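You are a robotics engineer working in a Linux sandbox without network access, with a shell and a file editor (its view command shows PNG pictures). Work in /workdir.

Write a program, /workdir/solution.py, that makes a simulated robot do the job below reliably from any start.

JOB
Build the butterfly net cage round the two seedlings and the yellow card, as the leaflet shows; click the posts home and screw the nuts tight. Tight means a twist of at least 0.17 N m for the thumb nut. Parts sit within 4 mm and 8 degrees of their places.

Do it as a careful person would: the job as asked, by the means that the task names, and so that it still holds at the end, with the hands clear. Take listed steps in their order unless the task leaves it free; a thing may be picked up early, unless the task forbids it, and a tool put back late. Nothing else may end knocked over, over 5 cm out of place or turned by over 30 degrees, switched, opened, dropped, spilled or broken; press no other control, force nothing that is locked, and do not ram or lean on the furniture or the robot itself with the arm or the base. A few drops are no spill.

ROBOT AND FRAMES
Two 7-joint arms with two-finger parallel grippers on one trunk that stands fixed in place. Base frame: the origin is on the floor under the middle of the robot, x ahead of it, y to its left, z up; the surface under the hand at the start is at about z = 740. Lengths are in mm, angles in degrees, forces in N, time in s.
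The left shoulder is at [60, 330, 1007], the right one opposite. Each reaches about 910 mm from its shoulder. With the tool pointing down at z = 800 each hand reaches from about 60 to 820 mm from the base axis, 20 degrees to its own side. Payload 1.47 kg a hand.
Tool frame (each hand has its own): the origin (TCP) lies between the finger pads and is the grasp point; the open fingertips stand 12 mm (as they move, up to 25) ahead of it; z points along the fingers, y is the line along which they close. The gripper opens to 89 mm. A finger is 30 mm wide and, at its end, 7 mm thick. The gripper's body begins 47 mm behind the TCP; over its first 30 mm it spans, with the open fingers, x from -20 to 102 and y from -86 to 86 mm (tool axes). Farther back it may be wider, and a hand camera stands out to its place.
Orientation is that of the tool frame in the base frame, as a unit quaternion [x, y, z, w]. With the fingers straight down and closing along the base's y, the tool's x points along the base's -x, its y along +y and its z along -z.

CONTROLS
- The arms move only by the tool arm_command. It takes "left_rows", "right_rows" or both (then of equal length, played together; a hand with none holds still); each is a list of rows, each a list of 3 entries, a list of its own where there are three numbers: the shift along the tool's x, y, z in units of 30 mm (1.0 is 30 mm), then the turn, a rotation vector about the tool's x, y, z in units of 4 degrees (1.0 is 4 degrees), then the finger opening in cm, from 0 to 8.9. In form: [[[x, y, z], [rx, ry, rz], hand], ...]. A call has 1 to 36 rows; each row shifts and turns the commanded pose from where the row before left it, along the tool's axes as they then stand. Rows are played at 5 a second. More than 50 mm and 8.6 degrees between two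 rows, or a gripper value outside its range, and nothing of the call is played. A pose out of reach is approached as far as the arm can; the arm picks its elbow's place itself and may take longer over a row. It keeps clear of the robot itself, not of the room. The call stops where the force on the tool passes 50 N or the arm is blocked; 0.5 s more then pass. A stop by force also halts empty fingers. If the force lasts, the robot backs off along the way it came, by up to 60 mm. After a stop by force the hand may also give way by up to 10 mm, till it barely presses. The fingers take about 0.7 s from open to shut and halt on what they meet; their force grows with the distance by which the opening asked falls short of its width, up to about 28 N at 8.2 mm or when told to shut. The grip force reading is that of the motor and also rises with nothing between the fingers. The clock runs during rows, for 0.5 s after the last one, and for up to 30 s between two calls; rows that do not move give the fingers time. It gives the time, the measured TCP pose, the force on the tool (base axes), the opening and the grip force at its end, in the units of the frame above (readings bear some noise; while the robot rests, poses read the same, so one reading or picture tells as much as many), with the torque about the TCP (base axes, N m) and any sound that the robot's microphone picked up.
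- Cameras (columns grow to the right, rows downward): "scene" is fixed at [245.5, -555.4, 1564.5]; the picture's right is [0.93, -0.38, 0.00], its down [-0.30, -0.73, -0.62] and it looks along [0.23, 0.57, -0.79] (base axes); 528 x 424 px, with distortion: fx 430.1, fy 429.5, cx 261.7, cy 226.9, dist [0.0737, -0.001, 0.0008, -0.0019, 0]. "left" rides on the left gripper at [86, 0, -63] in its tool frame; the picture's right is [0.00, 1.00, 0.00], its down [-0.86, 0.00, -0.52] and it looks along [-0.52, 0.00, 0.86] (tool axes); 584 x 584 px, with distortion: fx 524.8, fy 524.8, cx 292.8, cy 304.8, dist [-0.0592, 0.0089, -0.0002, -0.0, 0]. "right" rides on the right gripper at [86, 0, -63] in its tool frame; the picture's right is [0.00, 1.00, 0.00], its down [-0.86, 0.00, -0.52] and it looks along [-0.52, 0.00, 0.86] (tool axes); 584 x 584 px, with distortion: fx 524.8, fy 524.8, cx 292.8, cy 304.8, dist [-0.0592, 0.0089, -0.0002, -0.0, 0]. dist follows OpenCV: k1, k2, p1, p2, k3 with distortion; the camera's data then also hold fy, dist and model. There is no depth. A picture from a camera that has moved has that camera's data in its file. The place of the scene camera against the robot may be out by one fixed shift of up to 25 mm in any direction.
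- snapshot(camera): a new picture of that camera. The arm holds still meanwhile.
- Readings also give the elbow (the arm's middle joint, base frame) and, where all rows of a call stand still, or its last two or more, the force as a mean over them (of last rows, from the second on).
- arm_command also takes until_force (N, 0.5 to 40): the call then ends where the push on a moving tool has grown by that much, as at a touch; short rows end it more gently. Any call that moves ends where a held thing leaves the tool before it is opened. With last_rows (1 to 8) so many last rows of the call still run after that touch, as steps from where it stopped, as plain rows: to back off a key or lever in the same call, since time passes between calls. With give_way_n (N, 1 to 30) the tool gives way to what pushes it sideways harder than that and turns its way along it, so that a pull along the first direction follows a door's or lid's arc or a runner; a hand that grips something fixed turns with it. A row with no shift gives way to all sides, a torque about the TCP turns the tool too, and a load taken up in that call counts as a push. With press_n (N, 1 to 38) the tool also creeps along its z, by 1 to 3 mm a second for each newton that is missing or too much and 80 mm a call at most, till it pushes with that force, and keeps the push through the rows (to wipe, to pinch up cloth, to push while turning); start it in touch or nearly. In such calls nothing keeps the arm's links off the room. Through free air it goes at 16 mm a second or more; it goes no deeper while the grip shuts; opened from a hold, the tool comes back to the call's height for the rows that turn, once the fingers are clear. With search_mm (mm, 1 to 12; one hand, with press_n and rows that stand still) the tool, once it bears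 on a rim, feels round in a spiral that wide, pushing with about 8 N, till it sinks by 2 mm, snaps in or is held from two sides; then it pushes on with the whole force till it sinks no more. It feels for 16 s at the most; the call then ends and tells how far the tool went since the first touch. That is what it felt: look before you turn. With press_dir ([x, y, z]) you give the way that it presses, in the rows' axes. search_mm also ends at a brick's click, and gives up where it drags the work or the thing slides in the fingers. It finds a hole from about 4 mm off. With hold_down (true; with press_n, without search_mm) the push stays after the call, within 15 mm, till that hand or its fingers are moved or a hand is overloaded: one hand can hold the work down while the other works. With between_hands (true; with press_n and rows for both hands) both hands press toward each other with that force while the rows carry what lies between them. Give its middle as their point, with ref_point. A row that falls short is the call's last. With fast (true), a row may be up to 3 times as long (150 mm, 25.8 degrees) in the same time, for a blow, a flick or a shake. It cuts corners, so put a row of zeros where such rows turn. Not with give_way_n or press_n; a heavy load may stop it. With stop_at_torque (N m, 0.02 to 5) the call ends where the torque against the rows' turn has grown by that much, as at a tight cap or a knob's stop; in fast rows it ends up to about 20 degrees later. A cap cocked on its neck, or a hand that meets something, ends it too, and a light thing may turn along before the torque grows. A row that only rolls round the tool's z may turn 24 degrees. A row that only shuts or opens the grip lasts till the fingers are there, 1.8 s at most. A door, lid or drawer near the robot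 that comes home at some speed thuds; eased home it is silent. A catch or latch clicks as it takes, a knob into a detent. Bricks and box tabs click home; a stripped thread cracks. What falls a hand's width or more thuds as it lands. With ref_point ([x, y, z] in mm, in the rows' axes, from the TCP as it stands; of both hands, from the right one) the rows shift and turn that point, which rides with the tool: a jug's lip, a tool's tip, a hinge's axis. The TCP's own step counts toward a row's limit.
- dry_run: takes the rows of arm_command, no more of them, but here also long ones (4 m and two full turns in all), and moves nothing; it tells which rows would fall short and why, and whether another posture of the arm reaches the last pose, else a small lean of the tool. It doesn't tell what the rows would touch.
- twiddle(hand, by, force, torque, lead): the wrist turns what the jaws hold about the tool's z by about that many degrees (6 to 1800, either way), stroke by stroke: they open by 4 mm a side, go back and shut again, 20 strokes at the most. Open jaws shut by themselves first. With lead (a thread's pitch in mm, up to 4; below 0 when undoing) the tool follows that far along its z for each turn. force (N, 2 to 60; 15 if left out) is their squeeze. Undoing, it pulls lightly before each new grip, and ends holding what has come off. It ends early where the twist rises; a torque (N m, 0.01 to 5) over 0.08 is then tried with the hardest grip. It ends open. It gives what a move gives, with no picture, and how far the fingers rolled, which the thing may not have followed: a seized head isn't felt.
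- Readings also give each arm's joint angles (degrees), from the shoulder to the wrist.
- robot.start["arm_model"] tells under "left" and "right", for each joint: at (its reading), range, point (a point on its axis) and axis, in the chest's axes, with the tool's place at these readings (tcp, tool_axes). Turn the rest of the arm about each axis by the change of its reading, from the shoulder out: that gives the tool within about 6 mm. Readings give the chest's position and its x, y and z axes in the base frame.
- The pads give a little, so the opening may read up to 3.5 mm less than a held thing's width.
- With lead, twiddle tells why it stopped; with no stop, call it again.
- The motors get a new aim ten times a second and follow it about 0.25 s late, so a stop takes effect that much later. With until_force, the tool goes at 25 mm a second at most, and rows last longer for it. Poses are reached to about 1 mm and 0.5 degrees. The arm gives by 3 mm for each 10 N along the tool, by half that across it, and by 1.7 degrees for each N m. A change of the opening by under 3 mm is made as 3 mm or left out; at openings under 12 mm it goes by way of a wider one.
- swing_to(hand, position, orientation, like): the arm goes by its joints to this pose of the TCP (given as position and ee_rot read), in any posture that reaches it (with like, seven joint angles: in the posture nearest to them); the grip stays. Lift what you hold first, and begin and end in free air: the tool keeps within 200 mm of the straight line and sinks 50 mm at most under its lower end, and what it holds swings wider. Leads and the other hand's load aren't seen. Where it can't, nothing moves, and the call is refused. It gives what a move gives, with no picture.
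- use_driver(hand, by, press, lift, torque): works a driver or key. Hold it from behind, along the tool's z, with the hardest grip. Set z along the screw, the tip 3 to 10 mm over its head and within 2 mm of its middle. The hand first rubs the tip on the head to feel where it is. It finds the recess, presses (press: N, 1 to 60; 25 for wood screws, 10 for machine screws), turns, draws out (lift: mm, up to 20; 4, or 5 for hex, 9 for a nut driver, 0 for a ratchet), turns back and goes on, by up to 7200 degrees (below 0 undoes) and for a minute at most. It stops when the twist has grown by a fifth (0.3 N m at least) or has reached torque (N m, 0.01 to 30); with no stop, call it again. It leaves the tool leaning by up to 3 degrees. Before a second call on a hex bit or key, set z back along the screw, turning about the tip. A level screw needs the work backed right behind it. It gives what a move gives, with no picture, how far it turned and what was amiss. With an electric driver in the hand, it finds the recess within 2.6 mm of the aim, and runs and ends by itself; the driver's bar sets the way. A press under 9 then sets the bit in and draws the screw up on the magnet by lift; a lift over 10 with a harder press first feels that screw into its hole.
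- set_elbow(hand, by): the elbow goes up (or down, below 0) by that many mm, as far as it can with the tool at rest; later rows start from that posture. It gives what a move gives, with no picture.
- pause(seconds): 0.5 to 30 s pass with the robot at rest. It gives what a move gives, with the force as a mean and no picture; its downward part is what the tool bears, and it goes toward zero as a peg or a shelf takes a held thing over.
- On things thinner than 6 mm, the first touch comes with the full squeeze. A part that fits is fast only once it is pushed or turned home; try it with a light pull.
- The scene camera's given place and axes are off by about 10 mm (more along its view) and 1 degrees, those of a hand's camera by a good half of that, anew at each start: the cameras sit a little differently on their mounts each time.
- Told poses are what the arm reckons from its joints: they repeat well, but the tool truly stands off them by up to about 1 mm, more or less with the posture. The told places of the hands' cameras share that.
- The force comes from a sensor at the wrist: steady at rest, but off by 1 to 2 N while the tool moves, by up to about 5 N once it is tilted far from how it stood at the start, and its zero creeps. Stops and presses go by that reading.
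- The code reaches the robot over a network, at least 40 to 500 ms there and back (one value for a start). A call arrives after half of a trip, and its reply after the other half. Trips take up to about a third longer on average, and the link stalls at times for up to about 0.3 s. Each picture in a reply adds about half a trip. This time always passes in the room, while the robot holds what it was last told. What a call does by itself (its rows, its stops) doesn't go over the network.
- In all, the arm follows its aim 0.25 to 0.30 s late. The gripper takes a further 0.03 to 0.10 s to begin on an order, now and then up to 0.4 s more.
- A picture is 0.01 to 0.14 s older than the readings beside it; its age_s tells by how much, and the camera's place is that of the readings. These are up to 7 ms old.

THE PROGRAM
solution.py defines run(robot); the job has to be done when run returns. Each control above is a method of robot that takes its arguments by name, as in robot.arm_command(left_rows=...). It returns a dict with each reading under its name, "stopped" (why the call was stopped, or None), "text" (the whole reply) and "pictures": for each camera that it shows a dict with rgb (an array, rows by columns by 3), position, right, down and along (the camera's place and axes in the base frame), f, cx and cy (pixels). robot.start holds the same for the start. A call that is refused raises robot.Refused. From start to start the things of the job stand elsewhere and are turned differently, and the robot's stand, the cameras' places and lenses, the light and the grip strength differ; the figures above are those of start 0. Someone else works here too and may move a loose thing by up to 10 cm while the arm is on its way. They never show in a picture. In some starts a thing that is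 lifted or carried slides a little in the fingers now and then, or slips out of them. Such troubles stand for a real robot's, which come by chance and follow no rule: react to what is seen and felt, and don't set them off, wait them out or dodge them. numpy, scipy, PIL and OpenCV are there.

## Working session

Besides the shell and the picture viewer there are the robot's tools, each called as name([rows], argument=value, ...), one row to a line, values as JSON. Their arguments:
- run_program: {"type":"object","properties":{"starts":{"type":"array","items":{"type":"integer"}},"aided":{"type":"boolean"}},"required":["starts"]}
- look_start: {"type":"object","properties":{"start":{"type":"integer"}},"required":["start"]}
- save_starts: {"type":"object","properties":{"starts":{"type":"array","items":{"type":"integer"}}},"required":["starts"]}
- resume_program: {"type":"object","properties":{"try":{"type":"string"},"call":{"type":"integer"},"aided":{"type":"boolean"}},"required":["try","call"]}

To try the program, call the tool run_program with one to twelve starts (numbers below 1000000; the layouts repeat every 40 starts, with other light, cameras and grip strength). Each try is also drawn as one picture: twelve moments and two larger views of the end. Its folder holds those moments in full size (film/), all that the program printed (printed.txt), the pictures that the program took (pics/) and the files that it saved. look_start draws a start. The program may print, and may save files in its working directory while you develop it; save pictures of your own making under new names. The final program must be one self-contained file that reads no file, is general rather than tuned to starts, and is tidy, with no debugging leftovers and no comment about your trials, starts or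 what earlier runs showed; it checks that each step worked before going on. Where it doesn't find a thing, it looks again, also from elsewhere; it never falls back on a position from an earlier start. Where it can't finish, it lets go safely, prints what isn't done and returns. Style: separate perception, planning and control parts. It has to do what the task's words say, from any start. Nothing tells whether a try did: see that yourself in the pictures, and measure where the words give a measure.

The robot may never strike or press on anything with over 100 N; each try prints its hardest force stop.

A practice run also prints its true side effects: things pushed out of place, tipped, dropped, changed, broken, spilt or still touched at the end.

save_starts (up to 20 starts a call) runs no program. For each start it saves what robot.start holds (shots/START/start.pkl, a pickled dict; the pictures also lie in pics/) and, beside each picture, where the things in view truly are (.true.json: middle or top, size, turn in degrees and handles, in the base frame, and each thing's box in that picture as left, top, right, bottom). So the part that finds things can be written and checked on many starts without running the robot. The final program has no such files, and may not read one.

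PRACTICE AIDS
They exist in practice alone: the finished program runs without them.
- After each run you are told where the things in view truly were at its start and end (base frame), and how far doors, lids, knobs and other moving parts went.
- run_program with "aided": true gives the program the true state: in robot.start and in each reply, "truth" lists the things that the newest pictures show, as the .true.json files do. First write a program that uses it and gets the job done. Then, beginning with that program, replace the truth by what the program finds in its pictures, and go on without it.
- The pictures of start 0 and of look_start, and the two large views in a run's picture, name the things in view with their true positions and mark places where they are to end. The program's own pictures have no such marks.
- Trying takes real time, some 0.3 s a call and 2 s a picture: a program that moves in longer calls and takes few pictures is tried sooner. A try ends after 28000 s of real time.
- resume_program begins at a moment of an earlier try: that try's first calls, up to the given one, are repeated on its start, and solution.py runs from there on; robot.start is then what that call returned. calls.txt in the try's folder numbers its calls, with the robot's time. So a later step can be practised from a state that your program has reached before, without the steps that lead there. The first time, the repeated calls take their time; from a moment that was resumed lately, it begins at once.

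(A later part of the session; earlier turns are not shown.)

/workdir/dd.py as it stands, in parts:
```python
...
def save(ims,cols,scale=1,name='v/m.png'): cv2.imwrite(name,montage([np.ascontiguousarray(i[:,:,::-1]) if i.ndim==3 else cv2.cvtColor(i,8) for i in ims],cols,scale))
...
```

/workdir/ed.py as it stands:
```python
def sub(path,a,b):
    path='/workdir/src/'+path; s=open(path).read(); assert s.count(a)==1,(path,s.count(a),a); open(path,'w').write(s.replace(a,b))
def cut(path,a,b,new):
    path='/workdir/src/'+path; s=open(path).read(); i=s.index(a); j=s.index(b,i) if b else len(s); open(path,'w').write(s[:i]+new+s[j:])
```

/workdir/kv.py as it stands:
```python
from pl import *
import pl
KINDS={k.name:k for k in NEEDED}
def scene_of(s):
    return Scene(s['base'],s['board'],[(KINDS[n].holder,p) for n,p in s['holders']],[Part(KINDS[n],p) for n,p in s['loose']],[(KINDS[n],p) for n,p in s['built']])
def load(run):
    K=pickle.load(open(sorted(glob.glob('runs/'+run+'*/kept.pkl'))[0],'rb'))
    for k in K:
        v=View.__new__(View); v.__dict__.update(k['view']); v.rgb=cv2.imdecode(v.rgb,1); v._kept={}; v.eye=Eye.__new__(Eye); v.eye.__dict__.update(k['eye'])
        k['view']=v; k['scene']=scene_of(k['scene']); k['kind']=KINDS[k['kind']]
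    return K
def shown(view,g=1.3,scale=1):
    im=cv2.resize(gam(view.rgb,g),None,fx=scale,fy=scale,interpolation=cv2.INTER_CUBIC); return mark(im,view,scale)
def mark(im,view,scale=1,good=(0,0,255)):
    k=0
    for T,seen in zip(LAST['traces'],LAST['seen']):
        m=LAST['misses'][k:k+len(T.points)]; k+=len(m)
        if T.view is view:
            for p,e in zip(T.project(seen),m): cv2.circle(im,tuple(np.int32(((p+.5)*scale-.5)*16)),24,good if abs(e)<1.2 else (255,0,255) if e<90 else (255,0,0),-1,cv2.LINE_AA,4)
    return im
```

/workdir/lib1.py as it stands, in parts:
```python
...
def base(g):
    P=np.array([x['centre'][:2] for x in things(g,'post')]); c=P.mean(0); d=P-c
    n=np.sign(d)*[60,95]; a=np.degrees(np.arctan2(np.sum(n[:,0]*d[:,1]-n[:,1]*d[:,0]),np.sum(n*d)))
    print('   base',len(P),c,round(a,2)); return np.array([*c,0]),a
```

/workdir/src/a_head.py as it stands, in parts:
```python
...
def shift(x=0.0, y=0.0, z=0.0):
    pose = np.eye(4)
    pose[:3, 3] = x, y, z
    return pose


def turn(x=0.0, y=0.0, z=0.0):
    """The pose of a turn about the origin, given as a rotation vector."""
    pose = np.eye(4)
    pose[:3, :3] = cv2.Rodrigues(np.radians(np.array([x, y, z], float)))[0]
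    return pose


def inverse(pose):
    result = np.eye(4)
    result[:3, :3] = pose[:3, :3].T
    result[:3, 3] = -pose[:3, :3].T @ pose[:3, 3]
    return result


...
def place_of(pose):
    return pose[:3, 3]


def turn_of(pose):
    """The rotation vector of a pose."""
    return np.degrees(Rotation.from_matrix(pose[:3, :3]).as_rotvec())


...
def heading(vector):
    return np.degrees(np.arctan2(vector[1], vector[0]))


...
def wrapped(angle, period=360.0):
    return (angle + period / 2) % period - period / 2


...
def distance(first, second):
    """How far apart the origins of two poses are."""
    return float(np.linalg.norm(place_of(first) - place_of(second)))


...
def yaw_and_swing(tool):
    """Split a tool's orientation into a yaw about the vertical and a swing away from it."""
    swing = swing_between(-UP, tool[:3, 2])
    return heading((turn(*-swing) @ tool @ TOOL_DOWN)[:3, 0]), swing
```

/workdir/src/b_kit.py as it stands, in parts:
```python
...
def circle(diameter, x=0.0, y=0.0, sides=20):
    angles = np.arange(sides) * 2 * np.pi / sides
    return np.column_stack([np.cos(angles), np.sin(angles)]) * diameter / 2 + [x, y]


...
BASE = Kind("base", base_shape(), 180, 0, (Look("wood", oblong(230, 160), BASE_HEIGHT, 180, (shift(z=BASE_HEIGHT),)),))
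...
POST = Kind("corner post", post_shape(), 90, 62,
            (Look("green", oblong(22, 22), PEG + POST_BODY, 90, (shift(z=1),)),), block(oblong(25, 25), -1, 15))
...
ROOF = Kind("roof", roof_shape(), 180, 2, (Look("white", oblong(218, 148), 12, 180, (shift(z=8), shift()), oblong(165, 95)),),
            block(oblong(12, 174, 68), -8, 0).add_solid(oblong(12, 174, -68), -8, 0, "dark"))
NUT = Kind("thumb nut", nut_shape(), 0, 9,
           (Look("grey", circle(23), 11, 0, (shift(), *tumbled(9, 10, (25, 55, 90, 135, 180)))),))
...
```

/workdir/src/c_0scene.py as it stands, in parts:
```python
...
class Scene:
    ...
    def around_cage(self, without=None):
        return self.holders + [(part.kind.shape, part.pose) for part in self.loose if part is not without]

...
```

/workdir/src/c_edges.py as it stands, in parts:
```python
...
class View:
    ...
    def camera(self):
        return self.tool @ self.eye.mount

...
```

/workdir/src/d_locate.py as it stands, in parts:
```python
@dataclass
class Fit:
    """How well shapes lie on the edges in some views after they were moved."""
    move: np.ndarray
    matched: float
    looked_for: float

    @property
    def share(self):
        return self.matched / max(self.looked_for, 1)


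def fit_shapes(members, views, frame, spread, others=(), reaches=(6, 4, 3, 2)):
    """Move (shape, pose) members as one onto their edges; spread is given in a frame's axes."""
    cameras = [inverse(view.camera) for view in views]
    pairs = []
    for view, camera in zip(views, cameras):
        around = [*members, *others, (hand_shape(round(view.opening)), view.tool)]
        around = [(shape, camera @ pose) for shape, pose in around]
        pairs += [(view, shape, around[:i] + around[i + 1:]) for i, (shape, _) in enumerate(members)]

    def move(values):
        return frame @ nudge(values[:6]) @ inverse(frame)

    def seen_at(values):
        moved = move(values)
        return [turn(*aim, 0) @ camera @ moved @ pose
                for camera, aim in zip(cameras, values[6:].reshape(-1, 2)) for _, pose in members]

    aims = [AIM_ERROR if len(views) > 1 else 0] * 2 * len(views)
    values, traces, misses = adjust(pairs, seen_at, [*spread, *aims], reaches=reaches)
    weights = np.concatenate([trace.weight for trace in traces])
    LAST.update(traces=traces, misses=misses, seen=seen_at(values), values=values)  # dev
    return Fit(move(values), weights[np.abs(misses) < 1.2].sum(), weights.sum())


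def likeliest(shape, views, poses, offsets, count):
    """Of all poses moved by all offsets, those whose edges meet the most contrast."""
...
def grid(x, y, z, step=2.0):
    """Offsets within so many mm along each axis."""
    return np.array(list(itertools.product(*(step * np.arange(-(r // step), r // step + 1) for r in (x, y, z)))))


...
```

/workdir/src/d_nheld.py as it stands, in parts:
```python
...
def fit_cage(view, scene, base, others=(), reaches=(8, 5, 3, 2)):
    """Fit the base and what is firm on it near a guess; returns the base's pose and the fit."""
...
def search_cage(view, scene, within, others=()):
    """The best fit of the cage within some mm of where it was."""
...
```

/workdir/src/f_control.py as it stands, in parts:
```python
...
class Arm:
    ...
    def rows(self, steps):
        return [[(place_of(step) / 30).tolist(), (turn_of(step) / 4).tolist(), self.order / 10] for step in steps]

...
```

```bash
cd /workdir && cat src/d_mfind.py src/d_nheld.py; cat pl.py dd.py t13.py x1.py; ls; ls runs
```

```text
def top_view(views, mark, z):
    """A colour mark on the level z, seen from above: its mean over the views that show a place."""
    columns, rows = np.meshgrid(*map(np.arange, MAP_SIZE))
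    points = level(np.column_stack([columns.ravel(), rows.ravel()]) * CELL + MAP_CORNER, z)
    total, count = blank_map(), blank_map()
    for view in views:
        pixels, unhidden = view.project(points).reshape(*total.shape, 2), view.unhidden()
        total += sample(view.marked(mark) * unhidden, pixels)
        count += sample(unhidden, pixels)
    return total / np.maximum(count, 0.5)


def spots(chart, look, count, least):
    """Level poses at which a look's outline fits the marks on a map best."""
    reach = int(np.linalg.norm(look.outline, axis=1).max() / CELL) + 6
    best, yaws = blank_map(-1), blank_map()
    for yaw in np.arange(0, max(look.period, 1), np.clip(150 / reach, 3, 12)):
        def filled(ring):
            points = apply(turn(z=yaw), level(ring, 0))[:, :2] / CELL + reach
            return cv2.fillConvexPoly(np.zeros((2 * reach + 1,) * 2, np.float32), np.int32(points * 16), 1, shift=4)

        inside = filled(look.outline) - (0 if look.hole is None else filled(look.hole))
        around = cv2.dilate(inside, disc(8)) - cv2.dilate(inside, disc(2))
        score = cv2.filter2D(chart, -1, inside / inside.sum() - around / around.sum())
        yaws[score > best] = yaw
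        best = np.maximum(best, score)
    for _ in range(count):
        _, score, _, (column, row) = cv2.minMaxLoc(best)
        if score < least:
            return
        spot = shift(*(MAP_CORNER + CELL * np.array([column, row]))) @ turn(z=yaws[row, column])
        paint(best, apply(spot, level(look.outline * 1.6 + 5 * np.sign(look.outline), 0)), -1)
        yield spot, score


def views_of(point, views, count=3):
    """The nearest views that show a point."""
    def shows(view):
        pixel = view.project(point)
        return view.shows(pixel, 15) and sample(view.unhidden(), pixel) > 0.5

    return sorted(filter(shows, views), key=lambda view: np.linalg.norm(place_of(view.camera) - point))[:count]


def fit_part(part, views, scene, guess, reaches=(5, 3, 2)):
    """Fit a loose part near a guess. An upright one keeps its height and stays upright."""
    free = tilt_of(guess) > 1 and len(views) > 1
    spread = [4, 4, 4 * free, 10 * free, 10 * free, 6 * bool(part.kind.period or free)]
    middle = apply(guess, [0, 0, part.kind.middle])
    fit = fit_shapes([(part.kind.shape, guess)], views, shift(*middle), spread, scene.things(part), reaches)
    return fit.move @ guess, fit


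def levelled(kind, pose):
    """A round part that is tilted, turned about its axis so that its y axis is level."""
    if kind.period or tilt_of(pose) < 1:
        return pose
    return pose @ turn(z=heading(-pose[2, :2]))


def best_pose(part, views, scene, guesses, within=10):
    """The best fit of a part near any of some poses. An upright one wins where they are close."""
    results = []
    for upright in (True, False):
        poses = [pose for pose in guesses if (tilt_of(pose) < 1) == upright]
        offsets = grid(within, within, 0 if upright or len(views) < 2 else 4)
        for guess in likeliest(part.kind.shape, views, poses, offsets, 2 if upright else 5):
            pose, fit = fit_part(part, views, scene, guess)
            results.append((fit.share + 0.04 * upright, levelled(part.kind, pose), fit))
        if results and max(result[0] for result in results) > 0.95:
            break
    return max(results, key=lambda result: result[0])[1:]


def find_parts(kind, views, scene, count):
    """Up to so many parts of a kind that are not in the scene yet."""
    unclaimed = scene.work_area(75)
    for shape, pose in scene.things():
        for solid in shape.solids:
            if solid.tint:
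                paint(unclaimed, apply(pose, solid.corners), 0)
    found = []
    for look in kind.looks:
        chart = top_view(views, look.mark, scene.board_height + look.height) * unclaimed
        for spot, score in spots(chart, look, 2 * count + 3, 0.2):
            spot[2, 3] = scene.ground(place_of(spot))
            part = Part(kind, spot @ look.poses[0])
            near = views_of(part.middle, views)
            if near:
                part.pose, fit = best_pose(part, near, scene, [spot @ pose for pose in look.poses])
                if DEBUG: print("   ", kind.name, part.middle, round(tilt_of(part.pose)), len(near), round(fit.matched), round(fit.share, 2), round(score,2))  # dev
                if fit.share > 0.6 and fit.matched > 20:
                    found.append((fit.share + 0.4 * score, part))
    parts = []
    for _, part in sorted(found, key=lambda entry: -entry[0]):
        if all(np.linalg.norm(part.middle - other.middle) > 15 for other in parts):
            parts.append(part)
    return parts[:count]


def find_base(view, table_height):
    """The base's rough pose, or None. Its colour tells the camera's colour cast."""
    look = BASE.looks[0]
    chart = top_view([view], look.mark, table_height + BOARD_HEIGHT + look.height)
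    patch = level(np.array([(x, y) for x in range(-100, 101, 10) for y in (-40, -30, 30, 40)]), 0)
    for spot, _ in spots(chart, look, 4, 0.05):
        guess = shift(z=table_height + BOARD_HEIGHT) @ spot @ look.poses[0]
        view.eye.white = np.maximum(np.median(sample(view.rgb, view.project(apply(guess, patch))), 0), 1) / BASE_COLOUR
        fit = fit_shapes([(BASE.shape, guess)], [view], guess, [10, 10, 20, 0, 0, 4], reaches=(12, 8, 5, 3, 2))
        if fit.share > 0.6 and fit.matched > 200:
            return fit.move @ guess
    return None


def find_board(views, base):
    """The corners of the top of the board that the base stands on."""
    z = base[2, 3] - BASE_HEIGHT
    chart = cv2.morphologyEx(np.uint8(top_view(views, "board", z) > 0.45), cv2.MORPH_OPEN, disc(6))
    paint(chart, apply(base, level(oblong(250, 180), 0)), 1)
    labels = cv2.connectedComponents(chart)[1]
    column, row = np.int32(cells(place_of(base)))
    points = np.argwhere(labels == labels[row, column])[:, ::-1]
    return level(cv2.boxPoints(cv2.minAreaRect(np.float32(points))) * CELL + MAP_CORNER, z)


def fit_held(kind, view, held):
    """A part's pose in the tool's frame, and the fit. It may have slid or swung between the pads."""
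    shape, pads = kind.held_shape or kind.shape, view.tool @ shift(z=tip_depth(view.opening) - 10)
    spread = [1, 0.3, 1, 0.3, 2, 2 if kind is ROOF else 0.3]

    def fitted(pose):
        fit = fit_shapes([(shape, pose)], [view], pads, spread, reaches=(10, 6, 4, 2))
        return inverse(view.tool) @ fit.move @ pose, fit

    results = [fitted(view.tool @ held)]
    if results[0][1].share < 0.85:
        swung = [pads @ turn(y=y, z=z) @ inverse(pads) @ view.tool @ held
                 for y in range(-18, 19, 3) for z in (range(-9, 10, 3) if kind is ROOF else [0])]
        slides = grid(6, 0, 14, 1.5) @ view.tool[:3, :3].T
        results += [fitted(pose) for pose in likeliest(shape, [view], swung, slides, 4)]
    return max(results, key=lambda result: result[1].share + 0.1 * (result is results[0]))


def fit_cage(view, scene, base, others=(), reaches=(8, 5, 3, 2)):
    """Fit the base and what is firm on it near a guess; returns the base's pose and the fit."""
    cage = replace(scene, base=base).cage()
    firm = [member for member in cage if member[0] in (BASE.shape, POST.shape, ROOF.shape)]
    around = [member for member in cage if member[0] not in (BASE.shape, POST.shape, ROOF.shape)]
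    fit = fit_shapes(firm, [view], base, [3, 3, 0.7, 0, 0, 1.5], [*around, *scene.around_cage(), *others], reaches)
    return fit.move @ base, fit


def search_cage(view, scene, within, others=()):
    """The best fit of the cage within some mm of where it was."""
    kind, seat = next((entry for entry in scene.built if entry[0] is ROOF), (BASE, shift()))
    turned = [scene.base @ turn(z=by) @ seat for by in np.arange(-within / 4, within / 4 + 0.1, 1.5)]
    guesses = likeliest(kind.shape, [view], turned, grid(within, within, 0, 2.5), 3)
    results = [fit_cage(view, scene, guess @ inverse(seat), others) for guess in guesses]
    return max(results, key=lambda result: result[1].matched)


def fit_seated(kind, seat, view, scene):
    """Fit a part that should sit at a seat; returns its pose on the base and the fit."""
    pose = scene.base @ seat
    around = replace(scene, built=[entry for entry in scene.built if entry[1] is not seat]).things()
    fit = fit_shapes([(kind.shape, pose)], [view], pose, [1, 1, 2, 1, 1, 2 * bool(kind.period)], around)
    return inverse(scene.base) @ fit.move @ pose, fit
import pickle,glob,sys
src=''.join(open('src/'+f).read() for f in sorted(__import__('os').listdir('src')) if f[1]=='_')
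DEBUG=False
exec(compile(src,'built','exec'))
from dd import *
np.set_printoptions(precision=2,suppress=True,linewidth=200)
def views(d):
    eyes={}
    for v in d['views']:
        if v['hand'] not in eyes: eyes[v['hand']]=Eye(v['pic'],v['tool'])
    out=[]
    for v in d['views']:
        w=View(v['pic'],eyes[v['hand']],v['tool'][:3,3],v['opening']); w.tag=v['tag']; w.hand=v['hand']; out.append(w)
    return out
def draw(view,traces,miss=None,scale=2,crop=None,g=1.3):
    im=cv2.resize(gam(view.rgb,g),None,fx=scale,fy=scale,interpolation=cv2.INTER_CUBIC)
    for t in traces:
        m=np.abs(np.sum((t.found-t.pixels)*t.across,1))+99*(t.strength<EDGE_SLOPE)
        for p,e in zip(t.pixels,m): cv2.circle(im,tuple(np.int32(((p+.5)*scale-.5)*16)),int(16*1.2),(0,255,255) if e<1 else (255,0,255),-1,cv2.LINE_AA,4)
    if crop:
        c=np.clip(np.vstack([t.pixels for t in traces if len(t.pixels)] or [[292,292]]).mean(0),crop,584-crop); x,y=np.int32(c*scale); r=int(crop*scale); im=im[y-r:y+r,x-r:x+r]
    return im
def cviews(r):
    d=data(r); V=views(d); C=pickle.load(open('cals.pkl','rb'))
    for v in V: v.eye.mount,v.eye.white=C[r,v.hand]
    return d,V
def crop(v,p,mm=25,size=300,g=1.6):
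    c=v.project(np.array(p,float)); z=apply(inverse(v.camera),p)[2]; s=size/(2*mm*524.8/z)
    M=np.array([[s,0,size/2-s*c[0]],[0,s,size/2-s*c[1]]]); return cv2.warpAffine(gam(v.rgb,g),M,(size,size),flags=cv2.INTER_CUBIC),M
def overlay(f,c,mm,size=330,g=1.4):
    ims=[];k=0;byview={}
    for T,seen in zip(f.traces,f.seen):
        m=f.misses[k:k+len(T.points)]; k+=len(m); v=T.view
        if id(v) not in byview: byview[id(v)]=crop(v,c,mm=mm,size=size,g=g)
        im,M=byview[id(v)]
        for p,e in zip(T.project(seen),m): cv2.circle(im,tuple(np.int32((M@[*p,1])*16)),22,(0,0,255) if abs(e)<1.2 else (255,0,255) if e<90 else (255,0,0),-1,cv2.LINE_AA,4)
    return [im for im,M in byview.values()]
import pickle,glob,cv2,numpy as np
from mont import montage
RUNS=sorted(glob.glob('runs/01[78]_*'))
def data(r): return pickle.load(open(r+'/data.pkl','rb'))
def save(ims,cols,scale=1,name='v/m.png'): cv2.imwrite(name,montage([np.ascontiguousarray(i[:,:,::-1]) if i.ndim==3 else cv2.cvtColor(i,8) for i in ims],cols,scale))
def gam(im,g=1.8): return (255*(im/255.)**(1/g)).astype(np.uint8)
from kv import *
ims=[]
for r in sys.argv[2:]:
  for rr in sorted(glob.glob('runs/'+r+'*')):
    K=load(rr[5:]+'/..'*0) if 0 else load(rr[5:])
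    for k in [k for k in K if k['tag']=='hover' and sys.argv[1] in k['kind'].name]:
        v=k['view']; kind=k['kind']; h,f=fit_held(kind,v,k['held']); D=h@inverse(k['held'])
        print(rr[5:],k['call'],kind.name,'foot',apply(h,[0,0,0])-apply(k['held'],[0,0,0]),'turn',turn_of(D),round(f.share,2),round(f.matched),'lean',round(np.linalg.norm(yaw_and_swing(v.tool)[1])))
        fit_shapes([(kind.held_shape or kind.shape,v.tool@h)],[v],v.tool,[.001]*6,reaches=(2,)); im=shown(v,scale=1.5); ims.append(im[:,348:528] if kind.period==180 and kind is not ROOF else im[300:,200:676] if kind is not ROOF else im)
save(ims[:16],8 if ims[0].shape[1]<200 else 4,0.8 if ims[0].shape[1]<500 else .45)

def run(robot):
    b=Bench(robot); start_dev(b); unwind_wrists(list(b.arms.values()))
    H=Heights(blank_map(800))
    def tour(arm,s):
        for p in ((640,-236,950),(664,130,950),(380,-90,950),(577,174,980),(330,-100,900),(700,-300,950),(380,-380,920),(515,80,1000),(330,-430,1150)):
            p=np.array(p)*[1,s,1]; T=shift(*p)@attitude(easy_yaw(arm.side,p))
            if stretch(arm.side,T)>640: T=shift(*p)@attitude(easy_yaw(arm.side,p),-20)
            st=arm.play(arm.steps_to(blend(arm.side,arm.pose,T,int(distance(arm.pose,T)/40)+6)[1:]))
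            print(arm.side[0],p,arm.reading('joint angles').round(),arm.reading('elbow').round(),round(distance(arm.pose,T)))
    for side,s in (('right',1),('left',-1)):
        arm=b.arms[side]; b.make_room(arm); b.rest(arm); print(arm.reading('joint angles'))
        if side=='right': tour(arm,s)
        P=arm.pose
        try:
            r=b.link.call('swing_to',hand=side,position=place_of(P).tolist(),orientation=Rotation.from_matrix(P[:3,:3]).as_quat().tolist(),like=[0,-20,0,90,0,100,0]); print('swung',arm.reading('joint angles'),arm.reading('elbow'),r['stopped'],r['t'])
        except Mishap as e: print(e)
        tour(arm,s)
build.py
cal_all.py
cals.pkl
dd.py
dev.py
dm.py
ed.py
f.py
kv.py
lib0.py
lib1.py
mont.py
o.txt
o1.txt
o2.txt
pics
pl.py
reach.py
runs
shots
solution.py
src
start0
t1.py
t10.py
t11.py
t12.py
t13.py
t14.py
t2.py
t3.py
t4.py
t5.py
t6.py
t7.py
t8.py
t9.py
tab.py
tab2.py
ts.py
v
x1.py
002_start1
004_start0
005_start0
006_start0
007_start0
008_start0
009_start0
010_start0
011_start0
012_start0
013_start0
014_start14
014_start16
014_start2
014_start21
014_start22
014_start24
014_start6
014_start7
015_start6
016_start14
016_start16
016_start2
016_start21
016_start22
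016_start7
017_start69
018_start48
018_start49
018_start50
018_start52
018_start53
018_start66
018_start67
018_start70
018_start76
018_start78
019_start6
020_start6
021_start0
021_start1
021_start14
021_start22
021_start29
021_start6
022_start1
```

```bash
cd /workdir && cat t14.py ts.py t12.py; grep -v "found\|dry" runs/021_start0/log.txt | tail -60 | cut -c1-170
```

```text
from kv import *
import pl
H=[k for r in sorted(glob.glob('runs/021*')) for k in load(r[5:]) if k['tag']=='hover']
def hp(length,top,bot):
    s=Shape(4.0).add_solid(oblong(length+5,4),bot,99-top,'white',outline='sides').add_solid(oblong(length+5,4),99-top,99,'white',oblong(length,4),outline='sides')
    s.add_patch(oblong(length,4),99,'white').add_cross_edges(length+5,4,bot,'white')
    for o in (1,-1): s.add_cross_edges(length-17.2+0.4*o,4,99,'dark',o,lambda end:(UP,-UP))
    return s
for top,bot in ((5,0),(5,5),(8,0),(8,4),(8,8),(11,4)):
    out={}
    for k in H:
        if 'panel' in k['kind'].name:
            kind=replace(k['kind'],held_shape=hp(103 if k['kind'] is SHORT_PANEL else 173,top,bot)); v=k['view']
            pads=v.tool@shift(z=15); f=fit_shapes([(kind.held_shape,v.tool@k['held'])],[v],pads,[1,.3,1,.3,2,.3],reaches=(10,6,4,2)); h=inverse(v.tool)@f.move@v.tool@k['held']
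            out.setdefault(kind.name,[]).append([*(place_of(h)-place_of(k['held'])),turn_of(h@inverse(k['held']))[1],f.share])
    for n,o in out.items(): print(top,bot,n,np.mean(o,0),np.std(o,0))
# true scenes of the 40 layouts (development only)
from pl import *
import json,time
def things(n):
    T={}
    for f in glob.glob('shots/%d/pics/*.true.json'%n):
        j=json.load(open(f)); j=j['things'] if isinstance(j,dict) else j
        for t in j: T[(t['name'],tuple(t['centre']))]=t
    return list(T.values())
def truth_scene(n):
    T=things(n); c=np.array([t for t in T if 'card' in t['name']][0]['centre'])+[25,365,0]; c[2]=768
    R=turn(z=90); S=Scene(shift(*c)@R); S.board=level(oblong(350,860,c[0]-20,c[1]),750)
    def add(kind,x,y,z=750):
        p=Part(kind,shift(c[0]+x,c[1]+y,z)@R); S.loose.append(p); S.holders.append((kind.holder,p.pose))
    add(CARD,-25,-365)
    for k in range(4): add(POST,-135,-170-65*k,751)
    for x in (-50,5): add(SHORT_PANEL,x,-235)
    for x in (60,115): add(LONG_PANEL,x,-270)
    add(ROOF,65,275,758)
    for t in T:
        for key,kind,h in (('seed',SEEDLING,44),('nut',NUT,7.5)):
            if key in t['name']:
                S.loose.append(Part(kind,shift(*t['centre'])@turn(z=t['yaw'])@turn(y=t['tilt'])@shift(z=-h)))
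    return S
from ts import *
ns=[int(a) for a in sys.argv[1:]] or range(40)
for n in ns:
    S=truth_scene(n); t0=time.time(); out=[]
    for kind,seats in LEAFLET:
        for seat in sorted(seats,key=lambda s:-(S.base@s)[0,3]):
            P=[p for p in S.loose if p.kind is kind]
            if not P: continue
            t1=time.time(); M=moves(S,P,seat,HANDLING[kind].drop)
            if M:
                m=M[0]; T=S.base@m.target@m.grasp; y,sw=yaw_and_swing(T)
                out.append('%s%s %.1f l%.0f%s'%(kind.name.split()[-1][:2],m.side[0].upper(),m.cost,np.linalg.norm(sw),' d%.0f'%m.drop if m.drop else '')); S.loose.remove(m.part)
            else: out.append(kind.name.split()[-1][:2]+' NONE'); S.loose.remove(P[0])
            S.built.append((kind,seat))
    for seat in LEAFLET[-1][1]:
        p=stroke_plans(S,seat); out.append('s%s%d l%.0f'%(p[0][0][0].upper(),p[0][2],np.linalg.norm(yaw_and_swing(p[0][1])[1])) if p else 'sNONE')
    print(n,S.base[:2,3],round(time.time()-t0),'s',' | '.join(out),flush=True)
#439 t672 cage [0.91/133] [-0.4 -0.  -0.6] -0.02
#439 t672 seated long panel [1.00/63] [-0.  -0.2  0.9] [ 0.3 -0.   0.1]
#446 t687 cage [0.93/209] [ 0.4  0.1 -0.6] -0.12
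#446 t687 take roof left 0.00 [578.7 255.7 794.3] 149.97 [ 0. -0.  0.]
#450 t693 examined roof [0.99/279] [ 1.5 -1.   0. ] [ 0.   0.  -0.1]
#460 t706 gripped 24.80 [-0.5  0.   0.3] [-0.   0.1  0.3]
#462 t708    reply arm_command thud stopped in row 7 (left hand): the held thing left the tool; the commanded pose is now the measured one
#488 t756 cage [0.94/211] [-0.1  0.1 -0.5] -0.02
#488 t756 take roof left 0.00 [571.2 213.1 794.3] 153.33 [ 0. -0.  0.]
#492 t761 examined roof [0.99/288] [0.1 0.4 0. ] [ 0.  0. -0.]
#502 t774 gripped 24.80 [-0.2  0.1 -0.1] [-0.1  0.6  0.6]
#506 t780 held [0.87/79] [ 0.  -0.2 -0.4] [ 0.2 -0.1 -0.1] 24.80
#513 t790 lowered 1.58 [-0.5  0.3  0.6] [ 0.9 -0.   1.6]
#518 t795 cage [0.91/312] [ 1.  -0.1  1.6] -0.18
#518 t795 seated roof [0.97/274] [-0.  -0.   0.2] [-0. -0. -0.]
#521 t810 take thumb nut right -0.30 [342.  187.9 777.3] -126.00 [ 0. -0.  0.]
#525 t819 examined thumb nut [0.93/41] [ 1.  -1.6  0. ] [0. 0. 0.]
#540 t837 gripped 24.80 [0.4 0.6 0.1] [-0.2  0.1  0.1]
#544 t842 held [0.60/19] [0.4 0.6 0.8] [ 0.5 -0.3  0. ] 24.80
#544 t842 cage [0.59/111] [ 0.5 -0.2  0.8] 0.33
#551 t852 lowered 8.15 [0.2 0.2 0.5] [-0.9 -0.2  8.2]
#552 t854    reply arm_command None stopped in row 2 (right hand): it sank and bears again, or is held from two sides; the commanded pose is now the measured one
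#552 t854 searched 2.85 [-0.9 -0.4  2.9]
#559 t861 cage [0.76/124] [0.1 0.7 0.5] -0.16
#559 t861 seated thumb nut [0.87/38] [-0.7  1.2  2.1] [-0.3 -0.2  0. ]
#560 t861 take thumb nut right -0.10 [354.  -99.  777.3] -108.00 [-0. -0.  0.]
#564 t872 examined thumb nut [0.87/39] [ 1.6 -0.9  0. ] [0. 0. 0.]
#574 t885 gripped 24.80 [0.3 0.4 0.5] [ 0.1 -0.3 -0.4]
#578 t892 held [0.60/20] [0.1 0.  0.4] [-0.  0.  0.] 24.80
#578 t892 cage [0.60/79] [-1.6 -0.9 -1. ] 0.01
#585 t901 lowered 8.16 [-0.6  0.5 -0.2] [0.2 0.7 8.2]
#586 t905    reply arm_command None stopped in row 2 (right hand): it sank and bears again, or is held from two sides; the commanded pose is now the measured one
#586 t905 searched 2.56 [-1.  -0.7  2.6]
#593 t912 cage [0.80/217] [-0.6 -0.3 -1. ] -0.32
#593 t912 seated thumb nut [0.90/40] [0.6 0.4 2.6] [-0.3  0.1  0. ]
#596 t921 take thumb nut left 0.20 [440.7 369.9 777.3] 180.00 [ 0. -0.  0.]
#600 t928 examined thumb nut [0.98/44] [ 1.2 -1.1  0. ] [0. 0. 0.]
#609 t939 gripped 24.80 [-0.3  0.   0.2] [-0.3  0.2 -0.1]
#613 t946 held [0.52/16] [-0.3  0.  -0.5] [ 0.  -1.2  0. ] 24.80
#613 t946 cage [0.74/71] [2.1 0.8 0.6] -0.16
#618 t953 lowered 4.42 [-0.2  0.2  0.3] [-0.8  0.4  4.4]
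#624 t959 cage [0.54/88] [ 0.8  1.6 -0.2] 0.38
#624 t959 seated thumb nut [0.56/23] [-4.1  8.4  1.6] [-0.2 -0.1  0. ]
#625 t959 take thumb nut left -0.20 [393.7 393.  777.3] -162.00 [ 0. -0.  0.]
#629 t966 examined thumb nut [0.93/42] [ 1.2 -1.3  0. ] [0. 0. 0.]
#639 t979 gripped 24.80 [0.1 0.3 0.7] [0.3 0.3 0.5]
#641 t981    reply arm_command None stopped in row 5 (left hand): the held thing left the tool; the commanded pose is now the measured one
#691 t1080 take thumb nut left -0.20 [399.7 355.5 777.3] 180.00 [ 0. -0.  0.]
#695 t1088 examined thumb nut [0.95/42] [ 0.4 -0.4  0. ] [0. 0. 0.]
#706 t1102 gripped 24.40 [-0.4  0.2  0.5] [ 0.1 -0.1  0.2]
#708 t1105    reply arm_command None stopped in row 7 (left hand): the held thing left the tool; the commanded pose is now the measured one
#718 t1119 take thumb nut left -0.20 [410.2 273.5 777.3] 162.00 [ 0. -0.  0.]
#722 t1128 examined thumb nut [0.90/40] [-0.5  0.1  0. ] [0. 0. 0.]
#733 t1142 gripped 23.20 [-0.8  0.1  0.4] [0.2 0.5 0.6]
#737 t1148 held [0.69/20] [-0.1  0.1 -0.8] [-0.  -0.1 -0. ] 23.20
#737 t1148 cage [0.26/33] [ 2.1 -4.3  0.1] 3.01
#744 t1157 lowered 12.81 [-0.8  0.1  0.9] [ 0.5  0.2 12.8]
#745 t1164    reply arm_command None stopped in row 2 (left hand): it sank and bears again, or is held from two sides; the commanded pose is now the measured one
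#745 t1164 searched 5.41 [-3.7 -2.7  5.4]
#752 t1171 cage [0.23/81] [-2.1  1.6  0.1] -2.19
```

View /workdir/start0/pics/000_scene.png

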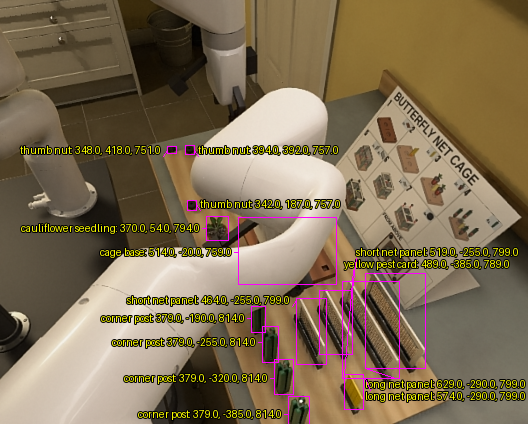

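```bash
cd /workdir && cat > t15.py <<'E'
from kv import *
K=[k for k in load(sys.argv[1]) if k['kind'] is NUT and len(k['scene'].built)>=12]
ims=[]
for k in K[int(sys.argv[2]):int(sys.argv[3])]:
    v=k['view']; S=k['scene']
    b,f=fit_cage(v,S,S.base,[(NUT.shape,v.tool@k['held'])] if k['held'] is not None else ())
    print(k['tag'],k['call'],round(f.share,2),round(f.matched),place_of(b)-place_of(S.base),place_of(S.base),heading(S.base[:3,0]))
    ims.append(shown(v))
save(ims,2,0.9)
E
python3 t15.py 021_start0 4 8
```

```text
hover 613 0.74 72 [2.06 0.81 0.57] [515.87 -19.27 766.69] 89.58342822872847
seated 624 0.24 37 [ 3.81  0.41 -0.08] [518.77 -16.8  767.03] 89.90062786450987
hover 737 0.17 34 [-0.96 -1.4   0.17] [518.77 -16.8  767.03] 89.90062786450987
```

View /workdir/v/m.png

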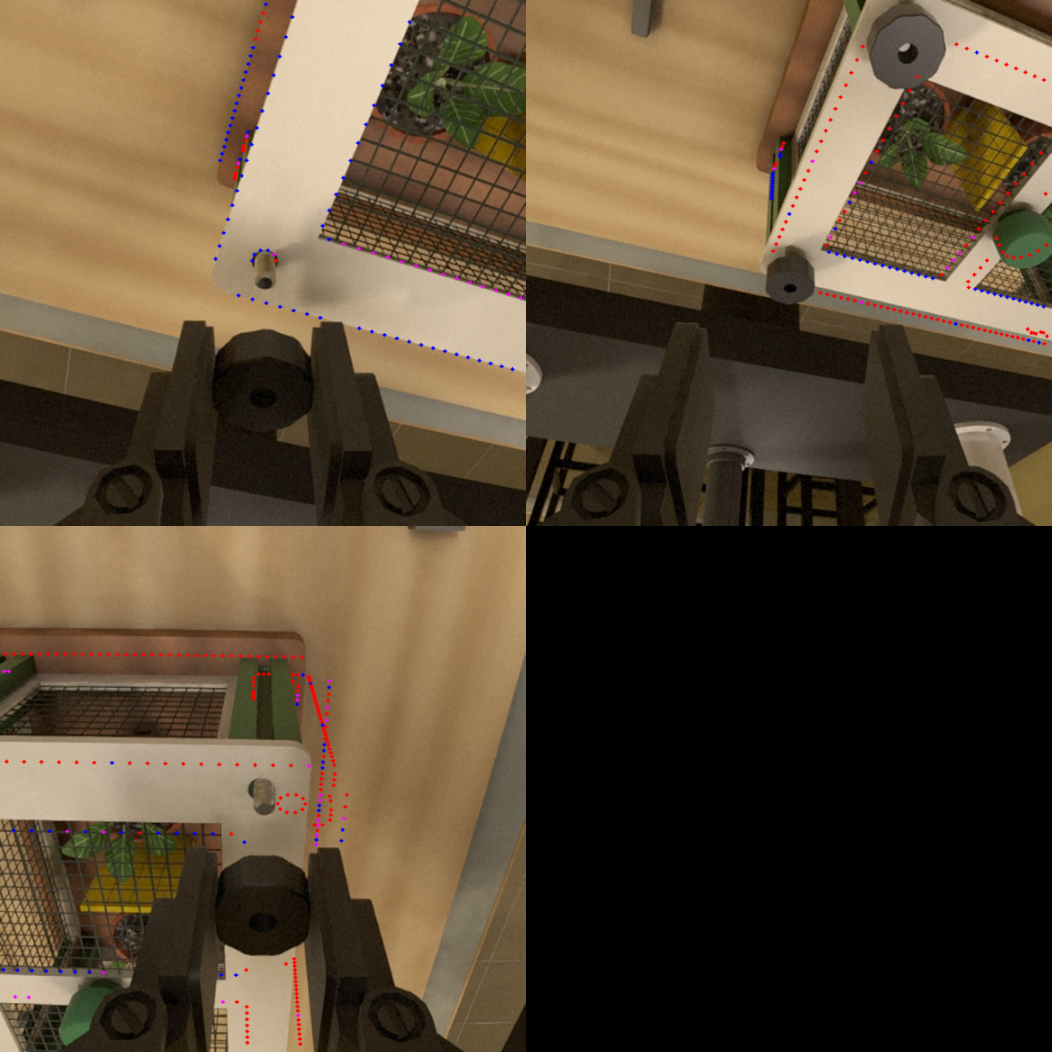

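```bash
cd /workdir && cat > t16.py <<'E'
from kv import *
K=load(sys.argv[1])
for k in K[int(sys.argv[2]):]:
    T=k['truth']; T=T['things'] if isinstance(T,dict) else T
    print(k['call'],k['tag'],k['kind'].name,'est',place_of(k['scene'].base),round(heading(k['scene'].base[:3,0]),1),[(t['name'][:9],t['centre'],t.get('yaw')) for t in T or [] if 'base' in t['name'] or 'roof' in t['name']])
k=K[-2]; v=k['view']; S=k['scene']
for w in (12,25):
    b,f=search_cage(v,S,w); print(w,f.share,f.matched,place_of(b),heading(b[:3,0]))
E
python3 t16.py 021_start0 -9; sed -n '610,626p' runs/021_start0/calls.txt | cut -c1-200
```

```text
506 hover roof est [516.31 -18.4  765.75] 89.9 [('net roof', [517.0, -19.0, 909.0], -90.0), ('cage base', [517.0, -19.0, 759.0], -90.0)]
518 seated roof est [517.33 -18.51 767.37] 89.7 [('net roof', [517.0, -19.0, 881.0], -90.0)]
544 hover thumb nut est [517.33 -18.51 767.37] 89.7 [('net roof', [517.0, -19.0, 881.0], -90.0)]
559 seated thumb nut est [517.99 -18.03 768.7 ] 89.9 [('net roof', [518.0, -19.0, 881.0], -90.0)]
578 hover thumb nut est [517.99 -18.03 768.7 ] 89.9 [('net roof', [518.0, -19.0, 881.0], -90.0)]
593 seated thumb nut est [515.87 -19.27 766.69] 89.6 [('net roof', [518.0, -19.0, 881.0], -90.0)]
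613 hover thumb nut est [515.87 -19.27 766.69] 89.6 [('net roof', [518.0, -19.0, 881.0], -90.0)]
624 seated thumb nut est [518.77 -16.8  767.03] 89.9 [('net roof', [517.0, -19.0, 881.0], -91.0)]
737 hover thumb nut est [518.77 -16.8  767.03] 89.9 [('net roof', [517.0, -19.0, 881.0], -91.0), ('cage base', [517.0, -19.0, 759.0], -91.0)]
12 0.2403352318133476 36.754346621436426 [522.57 -16.39 766.95] 89.30717557354603
25 0.3593938528070806 57.356694440697545 [522.54 -14.27 766.9 ] 89.32347210660845
610 941.0 s arm_command
611 945.1 s arm_command
612 946.2 s arm_command
613 946.3 s snapshot
614 947.8 s arm_command
615 948.9 s arm_command
616 950.0 s arm_command
617 951.0 s arm_command
618 953.1 s arm_command
619 954.5 s arm_command
620 954.7 s dry_run
621 955.6 s arm_command
622 957.5 s arm_command
623 958.6 s arm_command
624 958.8 s snapshot
625 960.9 s dry_run
626 961.0 s dry_run
```

```bash
cd /workdir && ls runs/021_start0/pics | tail -12; cat > t17.py <<'E'
from kv import *
import json
K=load('021_start0'); ims=[]
for k in K[-3:]:
    v=k['view']; S=k['scene']; b=shift(517,-19,768)@turn(z=89.5)
    cage=replace(S,base=b).cage(); firm=[m for m in cage if m[0] in (BASE.shape,ROOF.shape)]
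    f=fit_shapes(firm,[v],b,[.001]*6,[],reaches=(2,)); ims.append(shown(v))
    f=fit_shapes(firm,[v],b@shift(z=100),[10,10,10,3,3,3],[],reaches=(30,20,12,8,5,3,2)); print(k['call'],round(f.share,2),place_of(inverse(b@shift(z=100))@f.move@b@shift(z=100)),turn_of(inverse(b)@f.move@b), 'tool',place_of(v.tool),yaw_and_swing(v.tool))
    ims.append(shown(v))
save(ims[2:],2,0.8)
E
python3 t17.py
```

```text
751_left.json
751_left.png
770_left.json
770_left.png
774_left.json
774_left.png
779_left.json
779_left.png
794_left.json
794_left.png
810_left.json
810_left.png
613 0.93 [-0.22  0.6  -1.58] [ 0.15 -0.23 -0.1 ] tool [444.   72.4 925.7] (np.float64(-162.9056314574797), array([ 0.02, -0.01,  0.  ]))
624 0.74 [ 1.1  -0.41  0.88] [-0.4   0.23  0.05] tool [ 528.6   99.8 1003.9] (np.float64(-162.5809728178239), array([-4.5 , 14.38,  0.  ]))
737 0.62 [-1.37 -0.31  1.33] [ 0.45 -0.81 -0.16] tool [455.7 -98.1 923.7] (np.float64(90.13863736186298), array([ 0.32,  0.24, -0.  ]))
```

View /workdir/v/m.png

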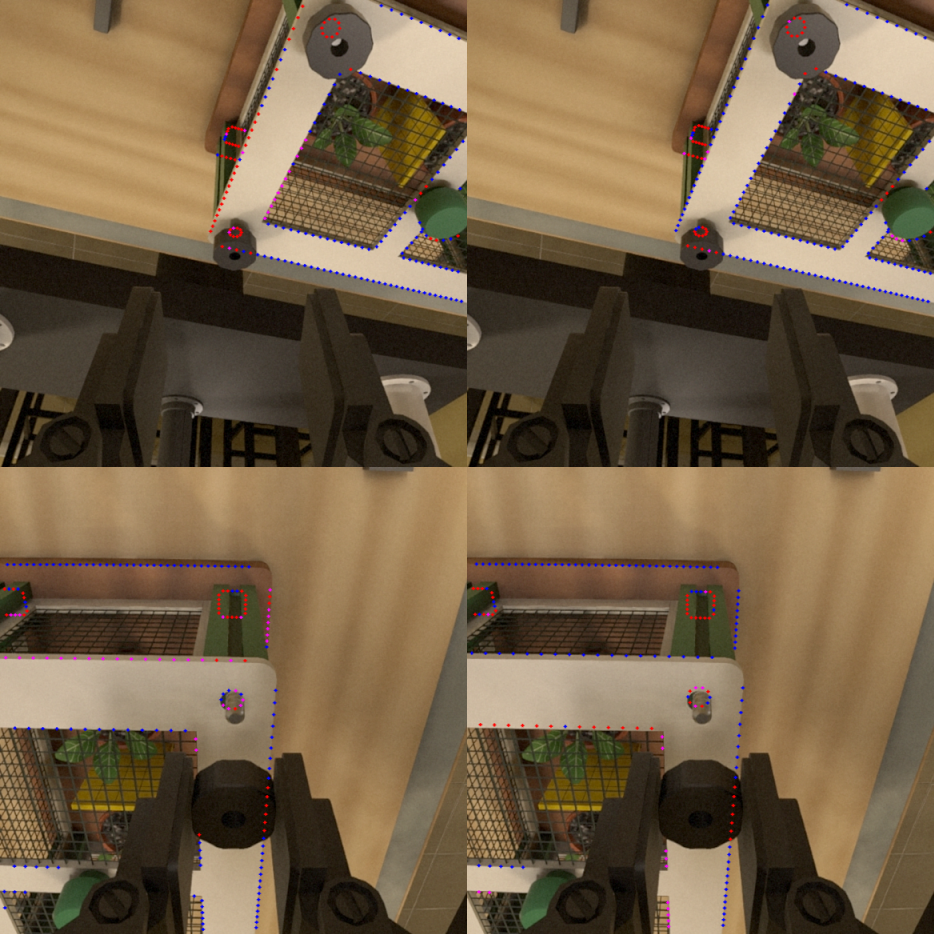

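```bash
cd /workdir && cat > p1.py <<'E'
from ed import *
sub('d_locate.py' if 'class Fit' in open('src/d_locate.py').read() else 'c_edges.py','''    looked_for: float

''','''    looked_for: float
    weakest: float              # the share that is matched of the edges that run in the worst direction

''')
f='d_locate.py' if 'def fit_shapes' in open('src/d_locate.py').read() else 'c_edges.py'
sub(f,'''    return Fit(move(values), weights[np.abs(misses) < 1.2].sum(), weights.sum())
''','''    matched = weights * (np.abs(misses) < 1.2)
    facing = (np.vstack([trace.across for trace in traces]) @ circle(2, sides=24).T) ** 4
    return Fit(move(values), matched.sum(), weights.sum(), np.min((matched @ facing + 1) / (weights @ facing + 2)))
''')
cut('d_nheld.py','def fit_cage','def fit_seated','''def fit_cage(view, scene, base, others=()):
    """Fit the base and what is firm on it near a guess; returns the base's pose and the fit."""
    cage = replace(scene, base=base).cage()
    roofed = any(shape is ROOF.shape for shape, _ in cage)
    firm = [member for member in cage if member[0] in (BASE.shape, ROOF.shape if roofed else POST.shape)]
    around = [member for member in cage if all(member is not other for other in firm)]
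    reach = np.clip(2000 / (view.camera[2, 3] - firm[-1][1][2, 3]), 8, 18)
    fit = fit_shapes(firm, [view], base, [3, 3, 0.7, 0, 0, 1.5], [*around, *scene.around_cage(), *others],
                     np.geomspace(reach, 2, 5))
    return fit.move @ base, fit


def search_cage(view, scene, within, others=()):
    """The best fit of the cage within some mm of where it was."""
    kind, seat = next((entry for entry in scene.built if entry[0] is ROOF), (BASE, shift()))
    turned = [scene.base @ turn(z=by) @ seat for by in np.arange(-within / 4, within / 4 + 0.1, 1.5)]
    guesses = likeliest(kind.shape, [view], turned, grid(within, within, 0, 1.0 if within < 20 else 2.5), 3)
    results = [fit_cage(view, scene, guess @ inverse(seat), others) for guess in guesses]
    return max(results, key=lambda result: result[1].share + result[1].weakest)


''')
E
python3 p1.py; cat > t18.py <<'E'
from kv import *
import time
rng=np.random.default_rng(0); rows=[]
for rr in [x for a in sys.argv[1:] for x in sorted(glob.glob('runs/'+a+'*'))]:
  K=load(rr[5:]); last=None
  for k in K:
    T=k['truth']; T=T['things'] if isinstance(T,dict) else T; S=k['scene']; v=k['view']
    roofed=any(e[0] is ROOF for e in S.built)
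    for t in T or []:
        if 'base' in t['name'] or (roofed and 'roof' in t['name']): last=shift(*t['centre'][:2],768)@turn(z=90+wrapped(t['yaw']-90,180))
    if last is None or (k['kind'] is ROOF and k['tag']=='hover'): continue
    if abs(wrapped(heading(S.base[:3,0])-90))>90: b0=last@turn(z=180)
    else: b0=last
    oth=[(k['kind'].shape,v.tool@k['held'])] if k['held'] is not None else []
    ref,f0=fit_cage(v,S,b0,oth); seat=k['target']; out=[]
    for i in range(3):
        a=rng.uniform(0,6.28); r=3 if i<2 else 9; g=shift(r*np.cos(a),r*np.sin(a))@ref@turn(z=rng.uniform(-1,1)*(1 if i<2 else 2))
        b,f=fit_cage(v,S,g,oth); e=distance(b@seat,ref@seat); s=''
        if f.share<0.8 or f.weakest<.55:
            b2,f2=search_cage(v,replace(S,base=g),12,oth); s='S'
            if f2.share+f2.weakest>f.share+f.weakest: b,f=b2,f2
        out.append((distance(b@seat,ref@seat),f.share,f.weakest,s,e))
    bad=any(o[0]>1 for o in out) or f0.share<.7 or f0.weakest<.5
    rows.append((k['tag'],k['kind'].name,f0.share,f0.weakest,max(o[0] for o in out)))
    if bad: print(rr[5:],k['call'],k['tag'],k['kind'].name,'ref %.2f %.2f %d'%(f0.share,f0.weakest,f0.matched),' | '.join('%.1f %.2f %.2f %s'%o[:4] for o in out),flush=True)
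for key in sorted({r[:2] for r in rows}):
    R=np.array([r[2:] for r in rows if r[:2]==key]); print(key,len(R),'share',np.percentile(R[:,0],[0,50]),'weakest',np.percentile(R[:,1],[0,50]),'err',np.percentile(R[:,2],[50,100]))
E
time python3 t18.py 021 020
```

```text
021_start0 397 hover long panel ref 0.77 0.48 154 0.0 0.84 0.68 S | 0.0 0.85 0.70  | 0.0 0.86 0.74 S
021_start0 409 seated long panel ref 0.75 0.39 199 0.1 0.81 0.49 S | 0.1 0.81 0.49 S | 0.1 0.81 0.48 S
021_start0 427 hover long panel ref 0.80 0.61 107 0.0 0.82 0.68 S | 0.0 0.85 0.70 S | 14.2 0.59 0.37 S
021_start0 439 seated long panel ref 0.91 0.79 131 0.3 0.90 0.80  | 0.4 0.90 0.77  | 8.1 0.67 0.59 S
021_start0 578 hover thumb nut ref 0.60 0.42 58 0.4 0.60 0.50 S | 0.4 0.59 0.50 S | 0.4 0.60 0.51 S
('hover', 'corner post') 4 share [0.91 0.94] weakest [0.75 0.85] err [0.18 0.32]
('hover', 'long panel') 2 share [0.77 0.78] weakest [0.48 0.54] err [ 7.11 14.2 ]
('hover', 'seedling') 2 share [0.92 0.96] weakest [0.78 0.87] err [0.03 0.03]
('hover', 'short panel') 2 share [0.71 0.75] weakest [0.67 0.69] err [0.1  0.17]
('hover', 'thumb nut') 5 share [0.6  0.77] weakest [0.42 0.67] err [0.31 0.57]
('seated', 'corner post') 4 share [0.73 0.84] weakest [0.67 0.8 ] err [0.14 0.31]
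('seated', 'long panel') 2 share [0.75 0.83] weakest [0.39 0.59] err [4.1  8.07]
('seated', 'roof') 1 share [0.9 0.9] weakest [0.85 0.85] err [0.03 0.03]
('seated', 'seedling') 2 share [0.77 0.79] weakest [0.71 0.74] err [0.06 0.07]
('seated', 'short panel') 2 share [0.8  0.84] weakest [0.76 0.8 ] err [0.06 0.09]
('seated', 'thumb nut') 3 share [0.86 0.94] weakest [0.81 0.88] err [0.06 0.18]
real	0m20.306s
user	0m20.302s
sys	0m0.309s
```

```bash
cd /workdir && sed -i 's/    if last is None or (k/    if not T: last=S.base\n    if last is None or (k/' t18.py && time python3 t18.py 021_start1 021_start2 021_start6 020 | cut -c1-150
```

```text
real	0m1.078s
user	0m1.199s
sys	0m0.069s
```

```bash
cd /workdir && ls runs/021_start6 runs/021_start14 runs/020_start6; python3 -c "
from kv import *
for r in ('021_start6','021_start14','021_start1/','021_start22','021_start29'):
    K=load(r); print(r,len(K),[type(k['truth']) for k in K[:2]], [len(k['truth'] or []) for k in K])
print(K[0]['truth'])
" 2>&1 | cut -c1-400
```

```text
runs/020_start6:
calls.txt
film
film.png
kept.pkl
log.txt
pics
printed.txt
solution.py

runs/021_start14:
calls.txt
film
film.png
kept.pkl
log.txt
pics
printed.txt
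solution.py

runs/021_start6:
calls.txt
film
film.png
kept.pkl
log.txt
pics
printed.txt
solution.py
Traceback (most recent call last):
  File "<string>", line 4, in <module>
    K=load(r); print(r,len(K),[type(k['truth']) for k in K[:2]], [len(k['truth'] or []) for k in K])
  File "/workdir/kv.py", line 7, in load
    K=pickle.load(open(sorted(glob.glob('runs/'+run+'*/kept.pkl'))[0],'rb'))
                       ~~~~~~~~~~~~~~~~~~~~~~~~~~~~~~~~~~~~~~~~~~~^^^
IndexError: list index out of range
021_start6 23 [<class 'list'>, <class 'list'>] [16, 16, 16, 16, 16, 16, 16, 16, 16, 16, 16, 16, 16, 16, 16, 16, 16, 16, 16, 16, 16, 16, 16]
021_start14 18 [<class 'list'>, <class 'list'>] [16, 16, 16, 16, 16, 16, 16, 16, 16, 16, 16, 16, 16, 16, 16, 16, 16, 16]
```

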